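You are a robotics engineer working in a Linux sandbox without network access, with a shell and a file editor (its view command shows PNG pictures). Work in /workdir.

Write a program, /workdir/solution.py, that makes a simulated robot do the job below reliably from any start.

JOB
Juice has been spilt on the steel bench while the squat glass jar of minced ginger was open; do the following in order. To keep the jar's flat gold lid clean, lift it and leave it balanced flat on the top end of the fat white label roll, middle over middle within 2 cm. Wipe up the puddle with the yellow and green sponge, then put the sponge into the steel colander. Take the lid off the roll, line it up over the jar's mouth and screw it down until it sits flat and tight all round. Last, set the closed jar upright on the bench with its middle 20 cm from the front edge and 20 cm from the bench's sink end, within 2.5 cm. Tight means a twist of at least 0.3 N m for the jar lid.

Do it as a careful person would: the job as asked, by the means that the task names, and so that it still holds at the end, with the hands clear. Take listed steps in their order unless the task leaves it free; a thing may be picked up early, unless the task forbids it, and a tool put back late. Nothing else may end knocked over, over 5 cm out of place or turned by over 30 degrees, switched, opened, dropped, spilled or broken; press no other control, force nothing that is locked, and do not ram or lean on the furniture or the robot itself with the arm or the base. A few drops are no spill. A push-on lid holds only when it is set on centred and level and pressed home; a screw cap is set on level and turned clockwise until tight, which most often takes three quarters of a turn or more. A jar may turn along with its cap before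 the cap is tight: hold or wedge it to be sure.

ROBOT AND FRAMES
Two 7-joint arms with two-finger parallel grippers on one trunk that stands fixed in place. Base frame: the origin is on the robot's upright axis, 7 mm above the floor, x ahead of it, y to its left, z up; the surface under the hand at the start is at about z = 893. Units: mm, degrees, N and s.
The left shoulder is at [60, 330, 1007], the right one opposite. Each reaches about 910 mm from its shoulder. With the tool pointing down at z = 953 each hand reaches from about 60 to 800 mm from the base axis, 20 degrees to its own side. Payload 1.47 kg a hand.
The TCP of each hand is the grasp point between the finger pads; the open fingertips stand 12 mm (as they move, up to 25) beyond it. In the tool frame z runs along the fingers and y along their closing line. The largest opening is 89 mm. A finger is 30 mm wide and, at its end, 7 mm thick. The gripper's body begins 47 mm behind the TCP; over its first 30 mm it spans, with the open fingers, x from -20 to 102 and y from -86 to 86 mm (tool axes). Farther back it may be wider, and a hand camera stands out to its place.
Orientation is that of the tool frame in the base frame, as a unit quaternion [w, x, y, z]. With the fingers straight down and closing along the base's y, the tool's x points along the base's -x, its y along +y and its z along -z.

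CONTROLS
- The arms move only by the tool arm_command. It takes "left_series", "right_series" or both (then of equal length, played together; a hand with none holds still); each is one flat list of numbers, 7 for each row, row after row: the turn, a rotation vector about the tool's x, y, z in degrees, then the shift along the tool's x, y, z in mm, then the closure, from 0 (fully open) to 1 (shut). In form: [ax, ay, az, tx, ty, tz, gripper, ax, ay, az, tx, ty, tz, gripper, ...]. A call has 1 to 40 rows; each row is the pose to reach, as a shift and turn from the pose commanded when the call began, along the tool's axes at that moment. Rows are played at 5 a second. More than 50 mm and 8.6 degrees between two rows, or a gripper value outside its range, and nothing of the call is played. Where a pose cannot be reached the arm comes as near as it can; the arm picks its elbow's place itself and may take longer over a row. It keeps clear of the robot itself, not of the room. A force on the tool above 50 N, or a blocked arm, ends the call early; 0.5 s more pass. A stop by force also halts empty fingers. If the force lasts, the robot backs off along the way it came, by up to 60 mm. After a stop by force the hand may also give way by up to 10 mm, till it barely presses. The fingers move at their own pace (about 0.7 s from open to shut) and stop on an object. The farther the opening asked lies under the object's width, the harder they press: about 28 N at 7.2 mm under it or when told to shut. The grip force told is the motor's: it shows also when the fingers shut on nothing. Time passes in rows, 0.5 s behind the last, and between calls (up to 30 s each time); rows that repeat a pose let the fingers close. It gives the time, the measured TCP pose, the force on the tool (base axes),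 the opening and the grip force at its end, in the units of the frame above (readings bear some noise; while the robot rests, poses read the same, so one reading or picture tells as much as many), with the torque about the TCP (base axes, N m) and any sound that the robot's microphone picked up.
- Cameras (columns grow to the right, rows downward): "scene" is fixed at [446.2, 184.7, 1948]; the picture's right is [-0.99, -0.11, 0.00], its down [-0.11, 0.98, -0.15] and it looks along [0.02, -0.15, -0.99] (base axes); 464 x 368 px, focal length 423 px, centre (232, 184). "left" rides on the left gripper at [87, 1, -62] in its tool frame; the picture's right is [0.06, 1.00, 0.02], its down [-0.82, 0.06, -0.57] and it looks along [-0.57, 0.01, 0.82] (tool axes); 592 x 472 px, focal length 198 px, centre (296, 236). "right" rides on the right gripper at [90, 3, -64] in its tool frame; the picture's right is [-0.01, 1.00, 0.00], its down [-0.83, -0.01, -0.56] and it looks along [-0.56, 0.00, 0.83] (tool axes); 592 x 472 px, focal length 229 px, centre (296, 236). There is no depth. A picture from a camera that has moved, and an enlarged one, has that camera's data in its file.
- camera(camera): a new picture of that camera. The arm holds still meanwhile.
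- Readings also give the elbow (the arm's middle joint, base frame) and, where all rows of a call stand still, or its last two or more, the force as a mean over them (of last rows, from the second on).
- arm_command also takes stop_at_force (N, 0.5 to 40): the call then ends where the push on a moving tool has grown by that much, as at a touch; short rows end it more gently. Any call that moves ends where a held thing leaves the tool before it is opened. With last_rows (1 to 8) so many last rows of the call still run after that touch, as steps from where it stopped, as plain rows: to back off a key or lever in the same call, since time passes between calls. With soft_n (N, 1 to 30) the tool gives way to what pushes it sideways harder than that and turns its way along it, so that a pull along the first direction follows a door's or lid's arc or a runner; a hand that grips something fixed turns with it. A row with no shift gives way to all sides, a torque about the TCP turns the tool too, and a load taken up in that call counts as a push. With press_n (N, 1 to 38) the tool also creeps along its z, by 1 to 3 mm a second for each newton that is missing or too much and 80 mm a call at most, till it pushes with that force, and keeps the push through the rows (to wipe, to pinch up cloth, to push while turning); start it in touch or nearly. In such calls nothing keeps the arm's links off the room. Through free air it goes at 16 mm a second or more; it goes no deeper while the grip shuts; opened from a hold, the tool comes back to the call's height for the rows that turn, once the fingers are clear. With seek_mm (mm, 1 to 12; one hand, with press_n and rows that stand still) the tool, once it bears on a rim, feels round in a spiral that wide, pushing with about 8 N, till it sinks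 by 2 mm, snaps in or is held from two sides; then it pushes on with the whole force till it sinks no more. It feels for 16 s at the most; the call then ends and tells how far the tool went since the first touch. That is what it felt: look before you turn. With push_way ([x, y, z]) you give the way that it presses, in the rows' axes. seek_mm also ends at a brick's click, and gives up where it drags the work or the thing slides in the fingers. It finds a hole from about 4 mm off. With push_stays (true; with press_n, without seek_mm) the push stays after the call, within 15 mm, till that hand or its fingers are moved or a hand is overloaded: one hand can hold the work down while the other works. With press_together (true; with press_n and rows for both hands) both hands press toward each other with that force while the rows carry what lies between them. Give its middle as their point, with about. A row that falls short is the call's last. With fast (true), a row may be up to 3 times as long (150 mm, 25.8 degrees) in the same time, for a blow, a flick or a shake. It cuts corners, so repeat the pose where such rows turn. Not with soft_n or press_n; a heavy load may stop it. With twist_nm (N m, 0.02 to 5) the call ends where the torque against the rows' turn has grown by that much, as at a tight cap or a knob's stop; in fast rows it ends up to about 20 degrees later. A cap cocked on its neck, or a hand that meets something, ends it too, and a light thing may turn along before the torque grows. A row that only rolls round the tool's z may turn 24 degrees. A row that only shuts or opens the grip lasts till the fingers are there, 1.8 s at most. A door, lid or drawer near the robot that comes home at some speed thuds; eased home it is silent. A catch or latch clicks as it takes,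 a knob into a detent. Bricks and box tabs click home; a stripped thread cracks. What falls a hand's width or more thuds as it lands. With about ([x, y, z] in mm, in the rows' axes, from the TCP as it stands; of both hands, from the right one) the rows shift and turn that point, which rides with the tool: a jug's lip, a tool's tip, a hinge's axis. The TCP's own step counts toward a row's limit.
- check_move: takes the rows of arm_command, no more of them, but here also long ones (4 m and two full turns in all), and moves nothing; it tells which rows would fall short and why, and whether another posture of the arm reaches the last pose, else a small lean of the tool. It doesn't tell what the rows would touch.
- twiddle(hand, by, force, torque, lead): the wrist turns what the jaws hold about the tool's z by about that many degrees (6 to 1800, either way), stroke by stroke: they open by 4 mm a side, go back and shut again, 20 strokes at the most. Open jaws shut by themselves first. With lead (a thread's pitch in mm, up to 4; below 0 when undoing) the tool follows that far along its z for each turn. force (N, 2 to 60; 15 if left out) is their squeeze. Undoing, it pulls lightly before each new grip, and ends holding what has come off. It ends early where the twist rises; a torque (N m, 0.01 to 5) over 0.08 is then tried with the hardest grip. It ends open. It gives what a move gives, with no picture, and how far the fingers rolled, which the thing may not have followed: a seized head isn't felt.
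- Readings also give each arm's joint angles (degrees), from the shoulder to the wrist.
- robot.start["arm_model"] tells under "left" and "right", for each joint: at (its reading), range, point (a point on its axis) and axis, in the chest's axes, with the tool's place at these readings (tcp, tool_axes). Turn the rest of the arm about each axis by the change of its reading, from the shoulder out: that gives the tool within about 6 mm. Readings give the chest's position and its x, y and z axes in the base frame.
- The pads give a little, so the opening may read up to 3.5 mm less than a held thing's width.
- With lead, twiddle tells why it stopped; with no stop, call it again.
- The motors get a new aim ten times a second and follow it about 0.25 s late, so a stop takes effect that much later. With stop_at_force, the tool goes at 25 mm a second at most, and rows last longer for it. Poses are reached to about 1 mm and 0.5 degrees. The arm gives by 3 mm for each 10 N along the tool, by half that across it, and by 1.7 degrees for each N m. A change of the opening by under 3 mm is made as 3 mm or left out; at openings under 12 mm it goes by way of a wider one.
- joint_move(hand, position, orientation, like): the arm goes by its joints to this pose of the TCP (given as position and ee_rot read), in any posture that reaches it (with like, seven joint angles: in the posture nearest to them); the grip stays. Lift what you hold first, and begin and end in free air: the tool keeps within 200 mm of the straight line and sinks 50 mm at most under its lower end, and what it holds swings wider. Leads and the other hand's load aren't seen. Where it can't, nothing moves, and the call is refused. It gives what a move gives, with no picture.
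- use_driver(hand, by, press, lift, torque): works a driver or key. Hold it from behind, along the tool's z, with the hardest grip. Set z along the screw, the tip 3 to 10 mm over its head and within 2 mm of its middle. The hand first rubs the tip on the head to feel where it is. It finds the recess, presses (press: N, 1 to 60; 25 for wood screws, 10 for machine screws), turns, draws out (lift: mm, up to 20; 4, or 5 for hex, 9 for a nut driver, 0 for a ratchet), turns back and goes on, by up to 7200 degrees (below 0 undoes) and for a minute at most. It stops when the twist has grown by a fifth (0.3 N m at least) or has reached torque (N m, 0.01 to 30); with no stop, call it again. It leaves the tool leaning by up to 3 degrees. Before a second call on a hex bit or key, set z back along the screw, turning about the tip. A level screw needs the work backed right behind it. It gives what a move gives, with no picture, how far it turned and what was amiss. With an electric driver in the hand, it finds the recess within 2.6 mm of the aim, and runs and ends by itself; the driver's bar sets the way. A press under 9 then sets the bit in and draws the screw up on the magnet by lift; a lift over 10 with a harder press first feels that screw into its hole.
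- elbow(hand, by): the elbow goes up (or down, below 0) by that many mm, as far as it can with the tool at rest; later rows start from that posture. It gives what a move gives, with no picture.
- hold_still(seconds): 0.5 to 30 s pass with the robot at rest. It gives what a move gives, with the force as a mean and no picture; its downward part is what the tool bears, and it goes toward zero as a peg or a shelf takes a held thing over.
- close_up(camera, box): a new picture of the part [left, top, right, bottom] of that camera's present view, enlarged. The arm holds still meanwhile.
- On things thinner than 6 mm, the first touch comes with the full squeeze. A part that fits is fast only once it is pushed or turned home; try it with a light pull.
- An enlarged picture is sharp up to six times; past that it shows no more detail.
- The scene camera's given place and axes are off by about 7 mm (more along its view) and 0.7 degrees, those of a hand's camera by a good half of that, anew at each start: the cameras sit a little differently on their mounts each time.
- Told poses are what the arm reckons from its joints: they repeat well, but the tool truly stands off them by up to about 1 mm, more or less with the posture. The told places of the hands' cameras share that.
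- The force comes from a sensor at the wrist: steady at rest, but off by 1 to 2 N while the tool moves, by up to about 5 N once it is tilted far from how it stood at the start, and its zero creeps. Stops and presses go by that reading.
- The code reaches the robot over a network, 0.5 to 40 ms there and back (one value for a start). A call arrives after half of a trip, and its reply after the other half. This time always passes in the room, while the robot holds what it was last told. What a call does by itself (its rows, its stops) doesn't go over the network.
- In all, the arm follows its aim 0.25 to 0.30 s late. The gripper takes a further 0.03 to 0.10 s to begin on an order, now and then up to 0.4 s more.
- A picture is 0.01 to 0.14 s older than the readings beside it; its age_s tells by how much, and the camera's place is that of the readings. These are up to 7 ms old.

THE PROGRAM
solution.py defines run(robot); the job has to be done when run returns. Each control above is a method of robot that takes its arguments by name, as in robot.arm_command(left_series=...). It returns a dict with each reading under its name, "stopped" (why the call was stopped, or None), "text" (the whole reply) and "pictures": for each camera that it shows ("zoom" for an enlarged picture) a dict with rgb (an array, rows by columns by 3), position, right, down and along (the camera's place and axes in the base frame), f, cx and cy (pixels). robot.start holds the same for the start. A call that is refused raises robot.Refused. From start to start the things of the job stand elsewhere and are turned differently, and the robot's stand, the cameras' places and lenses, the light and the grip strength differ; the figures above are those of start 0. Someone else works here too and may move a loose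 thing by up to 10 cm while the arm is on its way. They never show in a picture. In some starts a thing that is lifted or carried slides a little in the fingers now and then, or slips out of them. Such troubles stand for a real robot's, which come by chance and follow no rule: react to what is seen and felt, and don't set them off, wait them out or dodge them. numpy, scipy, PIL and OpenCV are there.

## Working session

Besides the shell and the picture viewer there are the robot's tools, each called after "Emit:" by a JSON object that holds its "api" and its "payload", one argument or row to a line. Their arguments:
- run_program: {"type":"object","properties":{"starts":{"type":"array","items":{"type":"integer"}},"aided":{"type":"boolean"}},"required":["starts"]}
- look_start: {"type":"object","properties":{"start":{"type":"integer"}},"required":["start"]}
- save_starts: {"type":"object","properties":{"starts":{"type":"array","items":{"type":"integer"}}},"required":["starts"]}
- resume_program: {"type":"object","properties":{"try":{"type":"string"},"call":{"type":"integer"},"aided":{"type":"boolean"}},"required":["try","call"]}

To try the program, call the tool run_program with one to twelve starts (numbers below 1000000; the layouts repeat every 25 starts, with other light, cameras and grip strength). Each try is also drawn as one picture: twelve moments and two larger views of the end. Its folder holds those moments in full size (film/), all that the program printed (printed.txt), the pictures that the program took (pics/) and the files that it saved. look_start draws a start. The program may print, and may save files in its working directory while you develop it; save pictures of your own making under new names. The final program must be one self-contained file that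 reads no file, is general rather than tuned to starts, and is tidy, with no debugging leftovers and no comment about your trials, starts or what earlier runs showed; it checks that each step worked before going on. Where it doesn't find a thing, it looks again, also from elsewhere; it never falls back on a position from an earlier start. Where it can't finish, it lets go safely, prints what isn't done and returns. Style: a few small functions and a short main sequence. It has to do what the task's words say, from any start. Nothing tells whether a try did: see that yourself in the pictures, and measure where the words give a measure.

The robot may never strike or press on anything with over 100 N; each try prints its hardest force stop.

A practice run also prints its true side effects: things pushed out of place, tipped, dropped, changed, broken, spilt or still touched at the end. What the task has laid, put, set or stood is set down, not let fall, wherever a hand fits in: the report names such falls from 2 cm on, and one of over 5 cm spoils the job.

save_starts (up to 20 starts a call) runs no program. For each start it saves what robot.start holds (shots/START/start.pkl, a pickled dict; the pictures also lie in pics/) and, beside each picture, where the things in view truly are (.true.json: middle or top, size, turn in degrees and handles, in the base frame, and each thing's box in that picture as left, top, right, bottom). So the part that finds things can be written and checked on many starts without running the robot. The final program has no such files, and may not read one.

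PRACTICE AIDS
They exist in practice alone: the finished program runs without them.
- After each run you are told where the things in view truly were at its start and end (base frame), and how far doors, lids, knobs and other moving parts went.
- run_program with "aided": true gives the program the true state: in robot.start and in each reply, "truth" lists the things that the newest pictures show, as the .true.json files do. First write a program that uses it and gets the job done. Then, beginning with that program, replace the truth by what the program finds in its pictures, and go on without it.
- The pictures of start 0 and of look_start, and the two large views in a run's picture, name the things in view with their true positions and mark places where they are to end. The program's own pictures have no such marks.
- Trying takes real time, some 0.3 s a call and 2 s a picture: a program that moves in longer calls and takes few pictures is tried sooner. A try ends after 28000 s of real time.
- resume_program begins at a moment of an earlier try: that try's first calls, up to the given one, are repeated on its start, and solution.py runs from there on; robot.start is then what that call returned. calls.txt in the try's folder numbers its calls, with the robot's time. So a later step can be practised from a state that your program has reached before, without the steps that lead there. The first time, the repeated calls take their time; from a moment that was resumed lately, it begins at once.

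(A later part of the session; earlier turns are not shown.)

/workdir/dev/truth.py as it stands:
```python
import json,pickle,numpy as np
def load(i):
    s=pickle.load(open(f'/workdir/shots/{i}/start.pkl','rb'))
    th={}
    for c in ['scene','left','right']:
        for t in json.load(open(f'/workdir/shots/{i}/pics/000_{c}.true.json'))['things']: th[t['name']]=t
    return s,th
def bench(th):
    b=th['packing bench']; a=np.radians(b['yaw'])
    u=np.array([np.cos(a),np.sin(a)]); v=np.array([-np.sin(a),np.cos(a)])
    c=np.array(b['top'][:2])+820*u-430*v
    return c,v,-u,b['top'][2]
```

Emit:
{"api": "run_program", "payload": {
  "starts": [101,102,103,104,105,106,107,108,109,110,111,112],
  "aided": true
}}

```text
start 101: the program ran to its end; ended at 419 s after 293 calls; force stops 0; side effects: none; picture: runs/027_start101/film.png
truly, at the start (base frame, mm): jar lid middle [332.0, -26.0, 904.0], turned -88.0 degrees; full label roll middle [625.0, -8.0, 930.0], turned 158.0 degrees; sponge middle [489.0, -315.0, 915.0]; colander middle [691.0, 224.0, 961.0], turned -108.0 degrees; ginger jar middle [233.0, 158.0, 923.0], turned 3.0 degrees; packing bench top [620.0, 463.0, 899.0], turned -89.0 degrees
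truly, at the end (base frame, mm): jar lid middle [404.0, -158.0, 945.0], turned -10.0 degrees; full label roll middle [630.0, -7.0, 930.0], turned 158.0 degrees; sponge middle [688.0, 225.0, 937.0]; colander middle [691.0, 224.0, 961.0], turned -108.0 degrees; ginger jar middle [404.0, -158.0, 923.0], turned -7.0 degrees; packing bench top [620.0, 463.0, 899.0], turned -89.0 degrees; strawberry middle [543.0, 564.0, 917.0], turned 58.0 degrees; returned clamshell lid middle [597.0, 552.0, 968.0], turned to -0.0 degrees (shut 0.0, open 150.0); mouldy strawberry middle [592.0, 522.0, 916.0], turned -126.0 degrees
truly, parts that move: returned clamshell lid turns from 0 (shut) to 150 (open) degrees: -0 at the start, -0 to -0 on the way, -0 at the end; spray bottle trigger turns from 0 (shut) to 20 (open) degrees: -0 at the start, -0 to -0 on the way, -0 at the end
293 calls; troubles []

start 102: the program ran to its end; ended at 501 s after 328 calls; force stops 0; side effects: none; picture: runs/027_start102/film.png
truly, at the start (base frame, mm): jar lid middle [327.0, 75.0, 905.0], turned -119.0 degrees; full label roll middle [620.0, -16.0, 930.0], turned 165.0 degrees; sponge middle [431.0, 102.0, 916.0]; colander middle [637.0, 319.0, 962.0], turned -11.0 degrees; ginger jar middle [318.0, 214.0, 923.0], turned -31.0 degrees; packing bench top [563.0, 580.0, 900.0], turned -85.0 degrees
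truly, at the end (base frame, mm): jar lid middle [388.0, -53.0, 945.0], turned 130.0 degrees; full label roll middle [625.0, -18.0, 930.0], turned 166.0 degrees; sponge middle [637.0, 319.0, 938.0]; colander middle [637.0, 319.0, 962.0], turned -11.0 degrees; ginger jar middle [388.0, -53.0, 923.0], turned 111.0 degrees; packing bench top [563.0, 580.0, 900.0], turned -85.0 degrees; returned clamshell lid middle [563.0, 612.0, 969.0], turned to -0.0 degrees (shut 0.0, open 150.0); strawberry middle [551.0, 564.0, 918.0], turned 7.0 degrees; mouldy strawberry middle [537.0, 595.0, 916.0], turned -176.0 degrees; returned clamshell middle [563.0, 612.0, 925.0], turned -82.0 degrees; strawberry middle [589.0, 563.0, 918.0], turned -170.0 degrees; strawberry middle [538.0, 659.0, 919.0], turned 9.0 degrees
truly, parts that move: returned clamshell lid turns from 0 (shut) to 150 (open) degrees: -0 at the start, -0 to -0 on the way, -0 at the end; spray bottle trigger turns from 0 (shut) to 20 (open) degrees: -0 at the start, -0 to -0 on the way, -0 at the end
328 calls; troubles ['213:the hand was stopped on its way']

start 103: the program ran to its end; ended at 378 s after 274 calls; force stops 0; side effects: none; picture: runs/027_start103/film.png
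truly, at the start (base frame, mm): jar lid middle [313.0, 32.0, 907.0], turned -131.0 degrees; full label roll middle [490.0, 214.0, 932.0], turned -74.0 degrees; sponge middle [496.0, -170.0, 918.0]; colander middle [680.0, 244.0, 964.0], turned -92.0 degrees; ginger jar middle [405.0, 335.0, 925.0], turned 8.0 degrees; packing bench top [645.0, 487.0, 902.0], turned -95.0 degrees; scrubbing brush middle [684.0, -246.0, 936.0], turned -50.0 degrees
truly, at the end (base frame, mm): jar lid middle [358.0, -106.0, 947.0], turned -37.0 degrees; full label roll middle [496.0, 214.0, 932.0], turned -74.0 degrees; sponge middle [680.0, 243.0, 940.0]; colander middle [680.0, 244.0, 964.0], turned -92.0 degrees; ginger jar middle [358.0, -106.0, 925.0], turned -25.0 degrees; packing bench top [645.0, 487.0, 902.0], turned -95.0 degrees; strawberry middle [570.0, 523.0, 921.0], turned -49.0 degrees; returned clamshell lid middle [616.0, 539.0, 971.0], turned to -0.0 degrees (shut 0.0, open 150.0); strawberry middle [591.0, 490.0, 919.0], turned 134.0 degrees
truly, parts that move: returned clamshell lid turns from 0 (shut) to 150 (open) degrees: -0 at the start, -0 to -0 on the way, -0 at the end; spray bottle trigger turns from 0 (shut) to 20 (open) degrees: -0 at the start, -0 to -0 on the way, -0 at the end
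274 calls; troubles []

start 104: the program ran to its end; ended at 399 s after 277 calls; force stops 0; side effects: none; picture: runs/027_start104/film.png
truly, at the start (base frame, mm): jar lid middle [372.0, -28.0, 909.0], turned -139.0 degrees; full label roll middle [533.0, -187.0, 934.0], turned 40.0 degrees; sponge middle [406.0, -282.0, 919.0]; colander middle [709.0, 216.0, 966.0], turned -77.0 degrees; ginger jar middle [524.0, 11.0, 927.0], turned -111.0 degrees; packing bench top [653.0, 452.0, 903.0], turned -89.0 degrees
truly, at the end (base frame, mm): jar lid middle [436.0, -170.0, 949.0], turned -42.0 degrees; full label roll middle [538.0, -189.0, 934.0], turned 39.0 degrees; sponge middle [707.0, 216.0, 941.0]; colander middle [709.0, 216.0, 966.0], turned -77.0 degrees; ginger jar middle [436.0, -170.0, 927.0], turned -126.0 degrees; packing bench top [653.0, 452.0, 903.0], turned -89.0 degrees; returned clamshell lid middle [599.0, 484.0, 973.0], turned to -0.0 degrees (shut 0.0, open 150.0); mouldy strawberry middle [571.0, 472.0, 920.0], turned 174.0 degrees; strawberry middle [579.0, 440.0, 923.0], turned -2.0 degrees; strawberry middle [582.0, 536.0, 924.0], turned -1.0 degrees; returned clamshell middle [599.0, 484.0, 929.0], turned -91.0 degrees; strawberry middle [617.0, 432.0, 922.0], turned -180.0 degrees
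truly, parts that move: returned clamshell lid turns from 0 (shut) to 150 (open) degrees: -0 at the start, -0 to -0 on the way, -0 at the end
277 calls; troubles []

start 105: the program ran to its end; ended at 397 s after 281 calls; force stops 0; side effects: none; picture: runs/027_start105/film.png
truly, at the start (base frame, mm): jar lid middle [292.0, 62.0, 897.0], turned -43.0 degrees; full label roll middle [596.0, 51.0, 922.0], turned 169.0 degrees; sponge middle [260.0, -171.0, 908.0]; colander middle [630.0, 290.0, 954.0], turned -98.0 degrees; ginger jar middle [228.0, 369.0, 915.0], turned -176.0 degrees; packing bench top [578.0, 530.0, 892.0], turned -90.0 degrees; scrubbing brush middle [707.0, -189.0, 926.0], turned -94.0 degrees
truly, at the end (base frame, mm): jar lid middle [354.0, -87.0, 937.0], turned 36.0 degrees; full label roll middle [602.0, 53.0, 922.0], turned 170.0 degrees; sponge middle [629.0, 290.0, 930.0]; colander middle [630.0, 290.0, 954.0], turned -98.0 degrees; ginger jar middle [354.0, -87.0, 915.0], turned 135.0 degrees; strawberry middle [488.0, 538.0, 910.0], turned -59.0 degrees; returned clamshell lid middle [536.0, 545.0, 961.0], turned to -0.0 degrees (shut 0.0, open 150.0); strawberry middle [503.0, 502.0, 909.0], turned 124.0 degrees; returned clamshell middle [536.0, 545.0, 917.0], turned -148.0 degrees; strawberry middle [554.0, 527.0, 911.0], turned -58.0 degrees
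truly, parts that move: returned clamshell lid turns from 0 (shut) to 150 (open) degrees: -0 at the start, -0 to -0 on the way, -0 at the end; spray bottle trigger turns from 0 (shut) to 20 (open) degrees: -0 at the start, -0 to -0 on the way, -0 at the end
281 calls; troubles []

start 106: the program ran to its end; ended at 436 s after 297 calls; force stops 0; side effects: none; picture: runs/027_start106/film.png
truly, at the start (base frame, mm): jar lid middle [370.0, -31.0, 911.0], turned -84.0 degrees; full label roll middle [503.0, 175.0, 937.0], turned 57.0 degrees; sponge middle [461.0, -230.0, 922.0]; colander middle [719.0, 219.0, 968.0], turned -104.0 degrees; ginger jar middle [266.0, 61.0, 930.0], turned 36.0 degrees; packing bench top [657.0, 459.0, 906.0], turned -89.0 degrees
truly, at the end (base frame, mm): jar lid middle [433.0, -161.0, 952.0], turned 1.0 degrees; full label roll middle [508.0, 178.0, 937.0], turned 58.0 degrees; sponge middle [716.0, 220.0, 944.0]; colander middle [719.0, 219.0, 968.0], turned -104.0 degrees; ginger jar middle [433.0, -161.0, 930.0], turned 34.0 degrees; packing bench top [657.0, 459.0, 906.0], turned -89.0 degrees; stirring paddle middle [418.0, 701.0, 910.0], turned -103.0 degrees
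truly, parts that move: returned clamshell lid turns from 0 (shut) to 150 (open) degrees: -0 at the start, -0 to -0 on the way, -0 at the end; second supply cabinet drawer slides from 0 (shut) to 475 (open) mm: 0 at the start, 0 to 0 on the way, 0 at the end
297 calls; troubles []

start 107: the program ran to its end; ended at 398 s after 275 calls; force stops 0; side effects: none; picture: runs/027_start107/film.png
truly, at the start (base frame, mm): jar lid middle [339.0, 20.0, 911.0], turned -88.0 degrees; full label roll middle [522.0, 76.0, 937.0], turned -107.0 degrees; sponge middle [283.0, -200.0, 922.0]; colander middle [668.0, 326.0, 968.0], turned -65.0 degrees; ginger jar middle [453.0, 391.0, 930.0], turned 35.0 degrees; packing bench top [575.0, 541.0, 906.0], turned -84.0 degrees
truly, at the end (base frame, mm): jar lid middle [416.0, -97.0, 952.0], turned -3.0 degrees; full label roll middle [529.0, 76.0, 937.0], turned -107.0 degrees; sponge middle [668.0, 325.0, 944.0]; colander middle [668.0, 326.0, 968.0], turned -65.0 degrees; ginger jar middle [416.0, -97.0, 930.0], turned 76.0 degrees; packing bench top [575.0, 541.0, 906.0], turned -84.0 degrees; strawberry middle [474.0, 555.0, 925.0], turned -51.0 degrees; returned clamshell lid middle [521.0, 569.0, 975.0], turned to -0.0 degrees (shut 0.0, open 150.0); strawberry middle [493.0, 521.0, 923.0], turned 131.0 degrees; returned clamshell middle [521.0, 569.0, 932.0], turned -140.0 degrees; strawberry middle [541.0, 553.0, 924.0], turned -50.0 degrees
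truly, parts that move: returned clamshell lid turns from 0 (shut) to 150 (open) degrees: -0 at the start, -0 to -0 on the way, -0 at the end; spray bottle trigger turns from 0 (shut) to 20 (open) degrees: -0 at the start, -0 to -0 on the way, -0 at the end
275 calls; troubles []

start 108: the program ran to its end; ended at 431 s after 290 calls; force stops 0; side effects: none; picture: runs/027_start108/film.png
truly, at the start (base frame, mm): jar lid middle [341.0, 66.0, 914.0], turned -77.0 degrees; full label roll middle [696.0, 1.0, 940.0], turned 165.0 degrees; sponge middle [493.0, -214.0, 925.0]; colander middle [693.0, 310.0, 971.0], turned -104.0 degrees; ginger jar middle [528.0, -33.0, 933.0], turned -112.0 degrees; packing bench top [617.0, 544.0, 909.0], turned -88.0 degrees
truly, at the end (base frame, mm): jar lid middle [413.0, -82.0, 955.0], turned 24.0 degrees; full label roll middle [700.0, 3.0, 940.0], turned 164.0 degrees; sponge middle [691.0, 309.0, 947.0]; colander middle [693.0, 310.0, 971.0], turned -104.0 degrees; ginger jar middle [413.0, -82.0, 933.0], turned -110.0 degrees; packing bench top [617.0, 544.0, 909.0], turned -88.0 degrees; strawberry middle [573.0, 593.0, 928.0], turned 2.0 degrees; returned clamshell lid middle [590.0, 639.0, 978.0], turned to -0.0 degrees (shut 0.0, open 150.0)
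truly, parts that move: returned clamshell lid turns from 0 (shut) to 150 (open) degrees: -0 at the start, -0 to -0 on the way, -0 at the end; spray bottle trigger turns from 0 (shut) to 20 (open) degrees: -0 at the start, -0 to -0 on the way, -0 at the end
290 calls; troubles []

start 109: the program ran to its end; ended at 504 s after 309 calls; force stops 0; side effects: none; picture: runs/027_start109/film.png
truly, at the start (base frame, mm): jar lid middle [304.0, 44.0, 914.0], turned -73.0 degrees; full label roll middle [538.0, -40.0, 939.0], turned 70.0 degrees; sponge middle [287.0, -263.0, 925.0]; colander middle [577.0, 215.0, 971.0], turned 101.0 degrees; ginger jar middle [217.0, 92.0, 932.0], turned 136.0 degrees; packing bench top [617.0, 501.0, 908.0], turned -92.0 degrees
truly, at the end (base frame, mm): jar lid middle [451.0, -151.0, 955.0], turned -147.0 degrees; full label roll middle [543.0, -41.0, 939.0], turned 71.0 degrees; sponge middle [577.0, 216.0, 947.0]; colander middle [578.0, 216.0, 971.0], turned 101.0 degrees; ginger jar middle [451.0, -151.0, 932.0], turned -37.0 degrees; packing bench top [617.0, 501.0, 908.0], turned -92.0 degrees; strawberry middle [525.0, 513.0, 927.0], turned -48.0 degrees; returned clamshell lid middle [571.0, 530.0, 978.0], turned to -0.0 degrees (shut 0.0, open 150.0); strawberry middle [547.0, 480.0, 927.0], turned 135.0 degrees; mouldy strawberry middle [543.0, 542.0, 925.0], turned 130.0 degrees; returned clamshell middle [571.0, 530.0, 934.0], turned -136.0 degrees; strawberry middle [592.0, 515.0, 928.0], turned -46.0 degrees
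truly, parts that move: returned clamshell lid turns from 0 (shut) to 150 (open) degrees: -0 at the start, -0 to -0 on the way, -0 at the end; spray bottle trigger turns from 0 (shut) to 20 (open) degrees: -0 at the start, -0 to -0 on the way, -0 at the end
Stopped, as the hand was stopped on its way. Not done: screwing the lid on tight; setting the jar in its place
309 calls; troubles ['216:the hand was stopped on its way', '228:the hand was stopped on its way', '240:the hand was stopped on its way', '252:the hand was stopped on its way', '264:the hand was stopped on its way', '276:the hand was stopped on its way', '288:the hand was stopped on its way', '300:the hand was stopped on its way']

start 110: the program ran to its end; ended at 428 s after 299 calls; force stops 0; side effects: none; picture: runs/027_start110/film.png
truly, at the start (base frame, mm): jar lid middle [348.0, 55.0, 898.0], turned -137.0 degrees; full label roll middle [629.0, 112.0, 924.0], turned -58.0 degrees; sponge middle [673.0, -245.0, 909.0]; colander middle [670.0, 302.0, 955.0], turned -80.0 degrees; ginger jar middle [237.0, 150.0, 917.0], turned -169.0 degrees; packing bench top [615.0, 533.0, 893.0], turned -88.0 degrees
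truly, at the end (base frame, mm): jar lid middle [409.0, -92.0, 939.0], turned -68.0 degrees; full label roll middle [632.0, 118.0, 924.0], turned -59.0 degrees; sponge middle [668.0, 302.0, 931.0]; colander middle [670.0, 302.0, 955.0], turned -80.0 degrees; ginger jar middle [409.0, -92.0, 917.0], turned -171.0 degrees; packing bench top [615.0, 533.0, 893.0], turned -88.0 degrees; strawberry middle [572.0, 590.0, 912.0], turned -10.0 degrees; returned clamshell lid middle [598.0, 631.0, 962.0], turned to -0.0 degrees (shut 0.0, open 150.0)
truly, parts that move: returned clamshell lid turns from 0 (shut) to 150 (open) degrees: -0 at the start, -0 to -0 on the way, -0 at the end; soap dispenser pump slides from 0 (shut) to 13 (open) mm: -0 at the start, -0 to -0 on the way, -0 at the end; second supply cabinet drawer slides from 0 (shut) to 475 (open) mm: 0 at the start, 0 to 0 on the way, 0 at the end
299 calls; troubles []

start 111: the program ran to its end; ended at 476 s after 321 calls; force stops 0; side effects: none; picture: runs/027_start111/film.png
truly, at the start (base frame, mm): jar lid middle [325.0, 75.0, 902.0], turned -39.0 degrees; full label roll middle [483.0, -4.0, 927.0], turned -106.0 degrees; sponge middle [653.0, -41.0, 912.0]; colander middle [647.0, 354.0, 959.0], turned -102.0 degrees; ginger jar middle [511.0, 138.0, 920.0], turned 5.0 degrees; packing bench top [576.0, 582.0, 896.0], turned -86.0 degrees
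truly, at the end (base frame, mm): jar lid middle [310.0, 91.0, 942.0], turned -71.0 degrees; full label roll middle [489.0, -3.0, 927.0], turned -106.0 degrees; sponge middle [647.0, 355.0, 934.0]; colander middle [647.0, 354.0, 959.0], turned -102.0 degrees; ginger jar middle [310.0, 91.0, 920.0], turned -175.0 degrees; packing bench top [576.0, 582.0, 896.0], turned -86.0 degrees; returned clamshell lid middle [560.0, 602.0, 966.0], turned to -0.0 degrees (shut 0.0, open 150.0); strawberry middle [553.0, 554.0, 915.0], turned 13.0 degrees; mouldy strawberry middle [535.0, 584.0, 913.0], turned -170.0 degrees; strawberry middle [529.0, 648.0, 916.0], turned 15.0 degrees; returned clamshell middle [560.0, 602.0, 922.0], turned -76.0 degrees; strawberry middle [591.0, 557.0, 916.0], turned -164.0 degrees
truly, parts that move: returned clamshell lid turns from 0 (shut) to 150 (open) degrees: -0 at the start, -0 to -0 on the way, -0 at the end; spray bottle trigger turns from 0 (shut) to 20 (open) degrees: -0 at the start, -0 to -0 on the way, -0 at the end
Stopped, as the hand was stopped on its way. Not done: screwing the lid on tight; setting the jar in its place
321 calls; troubles ['174:a pose is out of reach', '180:a pose is out of reach', '186:a pose is out of reach', '192:a pose is out of reach', '198:a pose is out of reach', '204:a pose is out of reach', '210:a pose is out of reach', '273:the hand was stopped on its way', '279:the hand was stopped on its way', '285:the hand was stopped on its way', '291:the hand was stopped on its way', '297:the hand was stopped on its way']

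start 112: the program ran to its end; ended at 457 s after 310 calls; force stops 0; side effects: none; picture: runs/027_start112/film.png
truly, at the start (base frame, mm): jar lid middle [358.0, 15.0, 903.0], turned -69.0 degrees; full label roll middle [453.0, 112.0, 929.0], turned -28.0 degrees; sponge middle [466.0, -279.0, 914.0]; colander middle [708.0, 239.0, 960.0], turned -107.0 degrees; ginger jar middle [474.0, 359.0, 922.0], turned -60.0 degrees; packing bench top [655.0, 484.0, 898.0], turned -91.0 degrees
truly, at the end (base frame, mm): jar lid middle [415.0, -131.0, 944.0], turned 8.0 degrees; full label roll middle [459.0, 113.0, 929.0], turned -29.0 degrees; sponge middle [706.0, 239.0, 936.0]; colander middle [708.0, 239.0, 960.0], turned -107.0 degrees; ginger jar middle [415.0, -131.0, 922.0], turned -103.0 degrees; packing bench top [655.0, 484.0, 898.0], turned -91.0 degrees; returned clamshell lid middle [607.0, 513.0, 967.0], turned to -0.0 degrees (shut 0.0, open 150.0); strawberry middle [583.0, 470.0, 917.0], turned -7.0 degrees; mouldy strawberry middle [578.0, 503.0, 915.0], turned 170.0 degrees; returned clamshell middle [607.0, 513.0, 923.0], turned -96.0 degrees
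truly, parts that move: returned clamshell lid turns from 0 (shut) to 150 (open) degrees: -0 at the start, -0 to -0 on the way, -0 at the end
310 calls; troubles ['173:the hand was stopped on its way']
```

```bash
cd /workdir; python3 dev/ev.py '027_*'
```

```text
027_start101 goal err 3,3 wet 1311,0 corner 0.63 Tz 0.79 strokes 3 spins 1 minfit lid 1.09 jar 1.30 rol 1.31 spo 1.43 col 0.89 F 14 
027_start102 goal err 0,5 wet 1343,0 corner 0.73 Tz 0.84 strokes 3 spins 4 minfit lid 0.43 jar 1.32 rol 1.37 spo 1.41 col 1.04 F 16 
027_start103 goal err -4,4 wet 1316,0 corner 0.67 Tz 0.72 strokes 3 spins 1 minfit lid 1.02 jar 1.25 rol 1.38 spo 1.50 col 0.96 F 15 
027_start104 goal err 2,2 wet 1318,0 corner 0.65 Tz 0.76 strokes 2 spins 1 minfit lid 1.07 jar 1.34 rol 1.32 spo 1.40 col 0.98 F 14 
027_start105 goal err 6,3 wet 1338,0 corner 0.73 Tz 0.66 strokes 3 spins 1 minfit lid 1.09 jar 1.32 rol 1.32 spo 1.45 col 1.01 F 14 
027_start106 goal err -5,4 wet 1360,0 corner 0.59 Tz 0.67 strokes 3 spins 1 minfit lid 1.07 jar 1.28 rol 1.36 spo 1.41 col 0.94 F 14 
027_start107 goal err 5,2 wet 1333,0 corner 0.84 Tz 0.80 strokes 3 spins 1 minfit lid 1.02 jar 1.20 rol 1.30 spo 1.47 col 0.95 F 15 
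027_start108 goal err 4,2 wet 1345,0 corner 0.77 Tz 0.79 strokes 3 spins 1 minfit lid 0.93 jar 1.19 rol 1.23 spo 1.38 col 1.01 F 15 
027_start109 goal err -54,164 wet 1354,0 corner 0.63 Tz 0.00 strokes 0 spins 1 minfit lid 1.10 jar 1.29 rol 1.34 spo 1.42 col 1.04 F 14 
027_start110 goal err 2,3 wet 1346,0 corner 0.76 Tz 0.69 strokes 3 spins 1 minfit lid 1.06 jar 1.22 rol 1.35 spo 1.36 col 1.00 F 15 
027_start111 goal err -76,-70 wet 1345,0 corner 0.84 Tz 0.00 strokes 0 spins 1 minfit lid 1.12 jar 1.30 rol 1.31 spo 1.45 col 0.98 F 14 
027_start112 goal err 1,1 wet 1324,0 corner 0.69 Tz 0.82 strokes 3 spins 1 minfit lid 1.07 jar 1.26 rol 1.31 spo 1.41 col 0.97 F 14 
```

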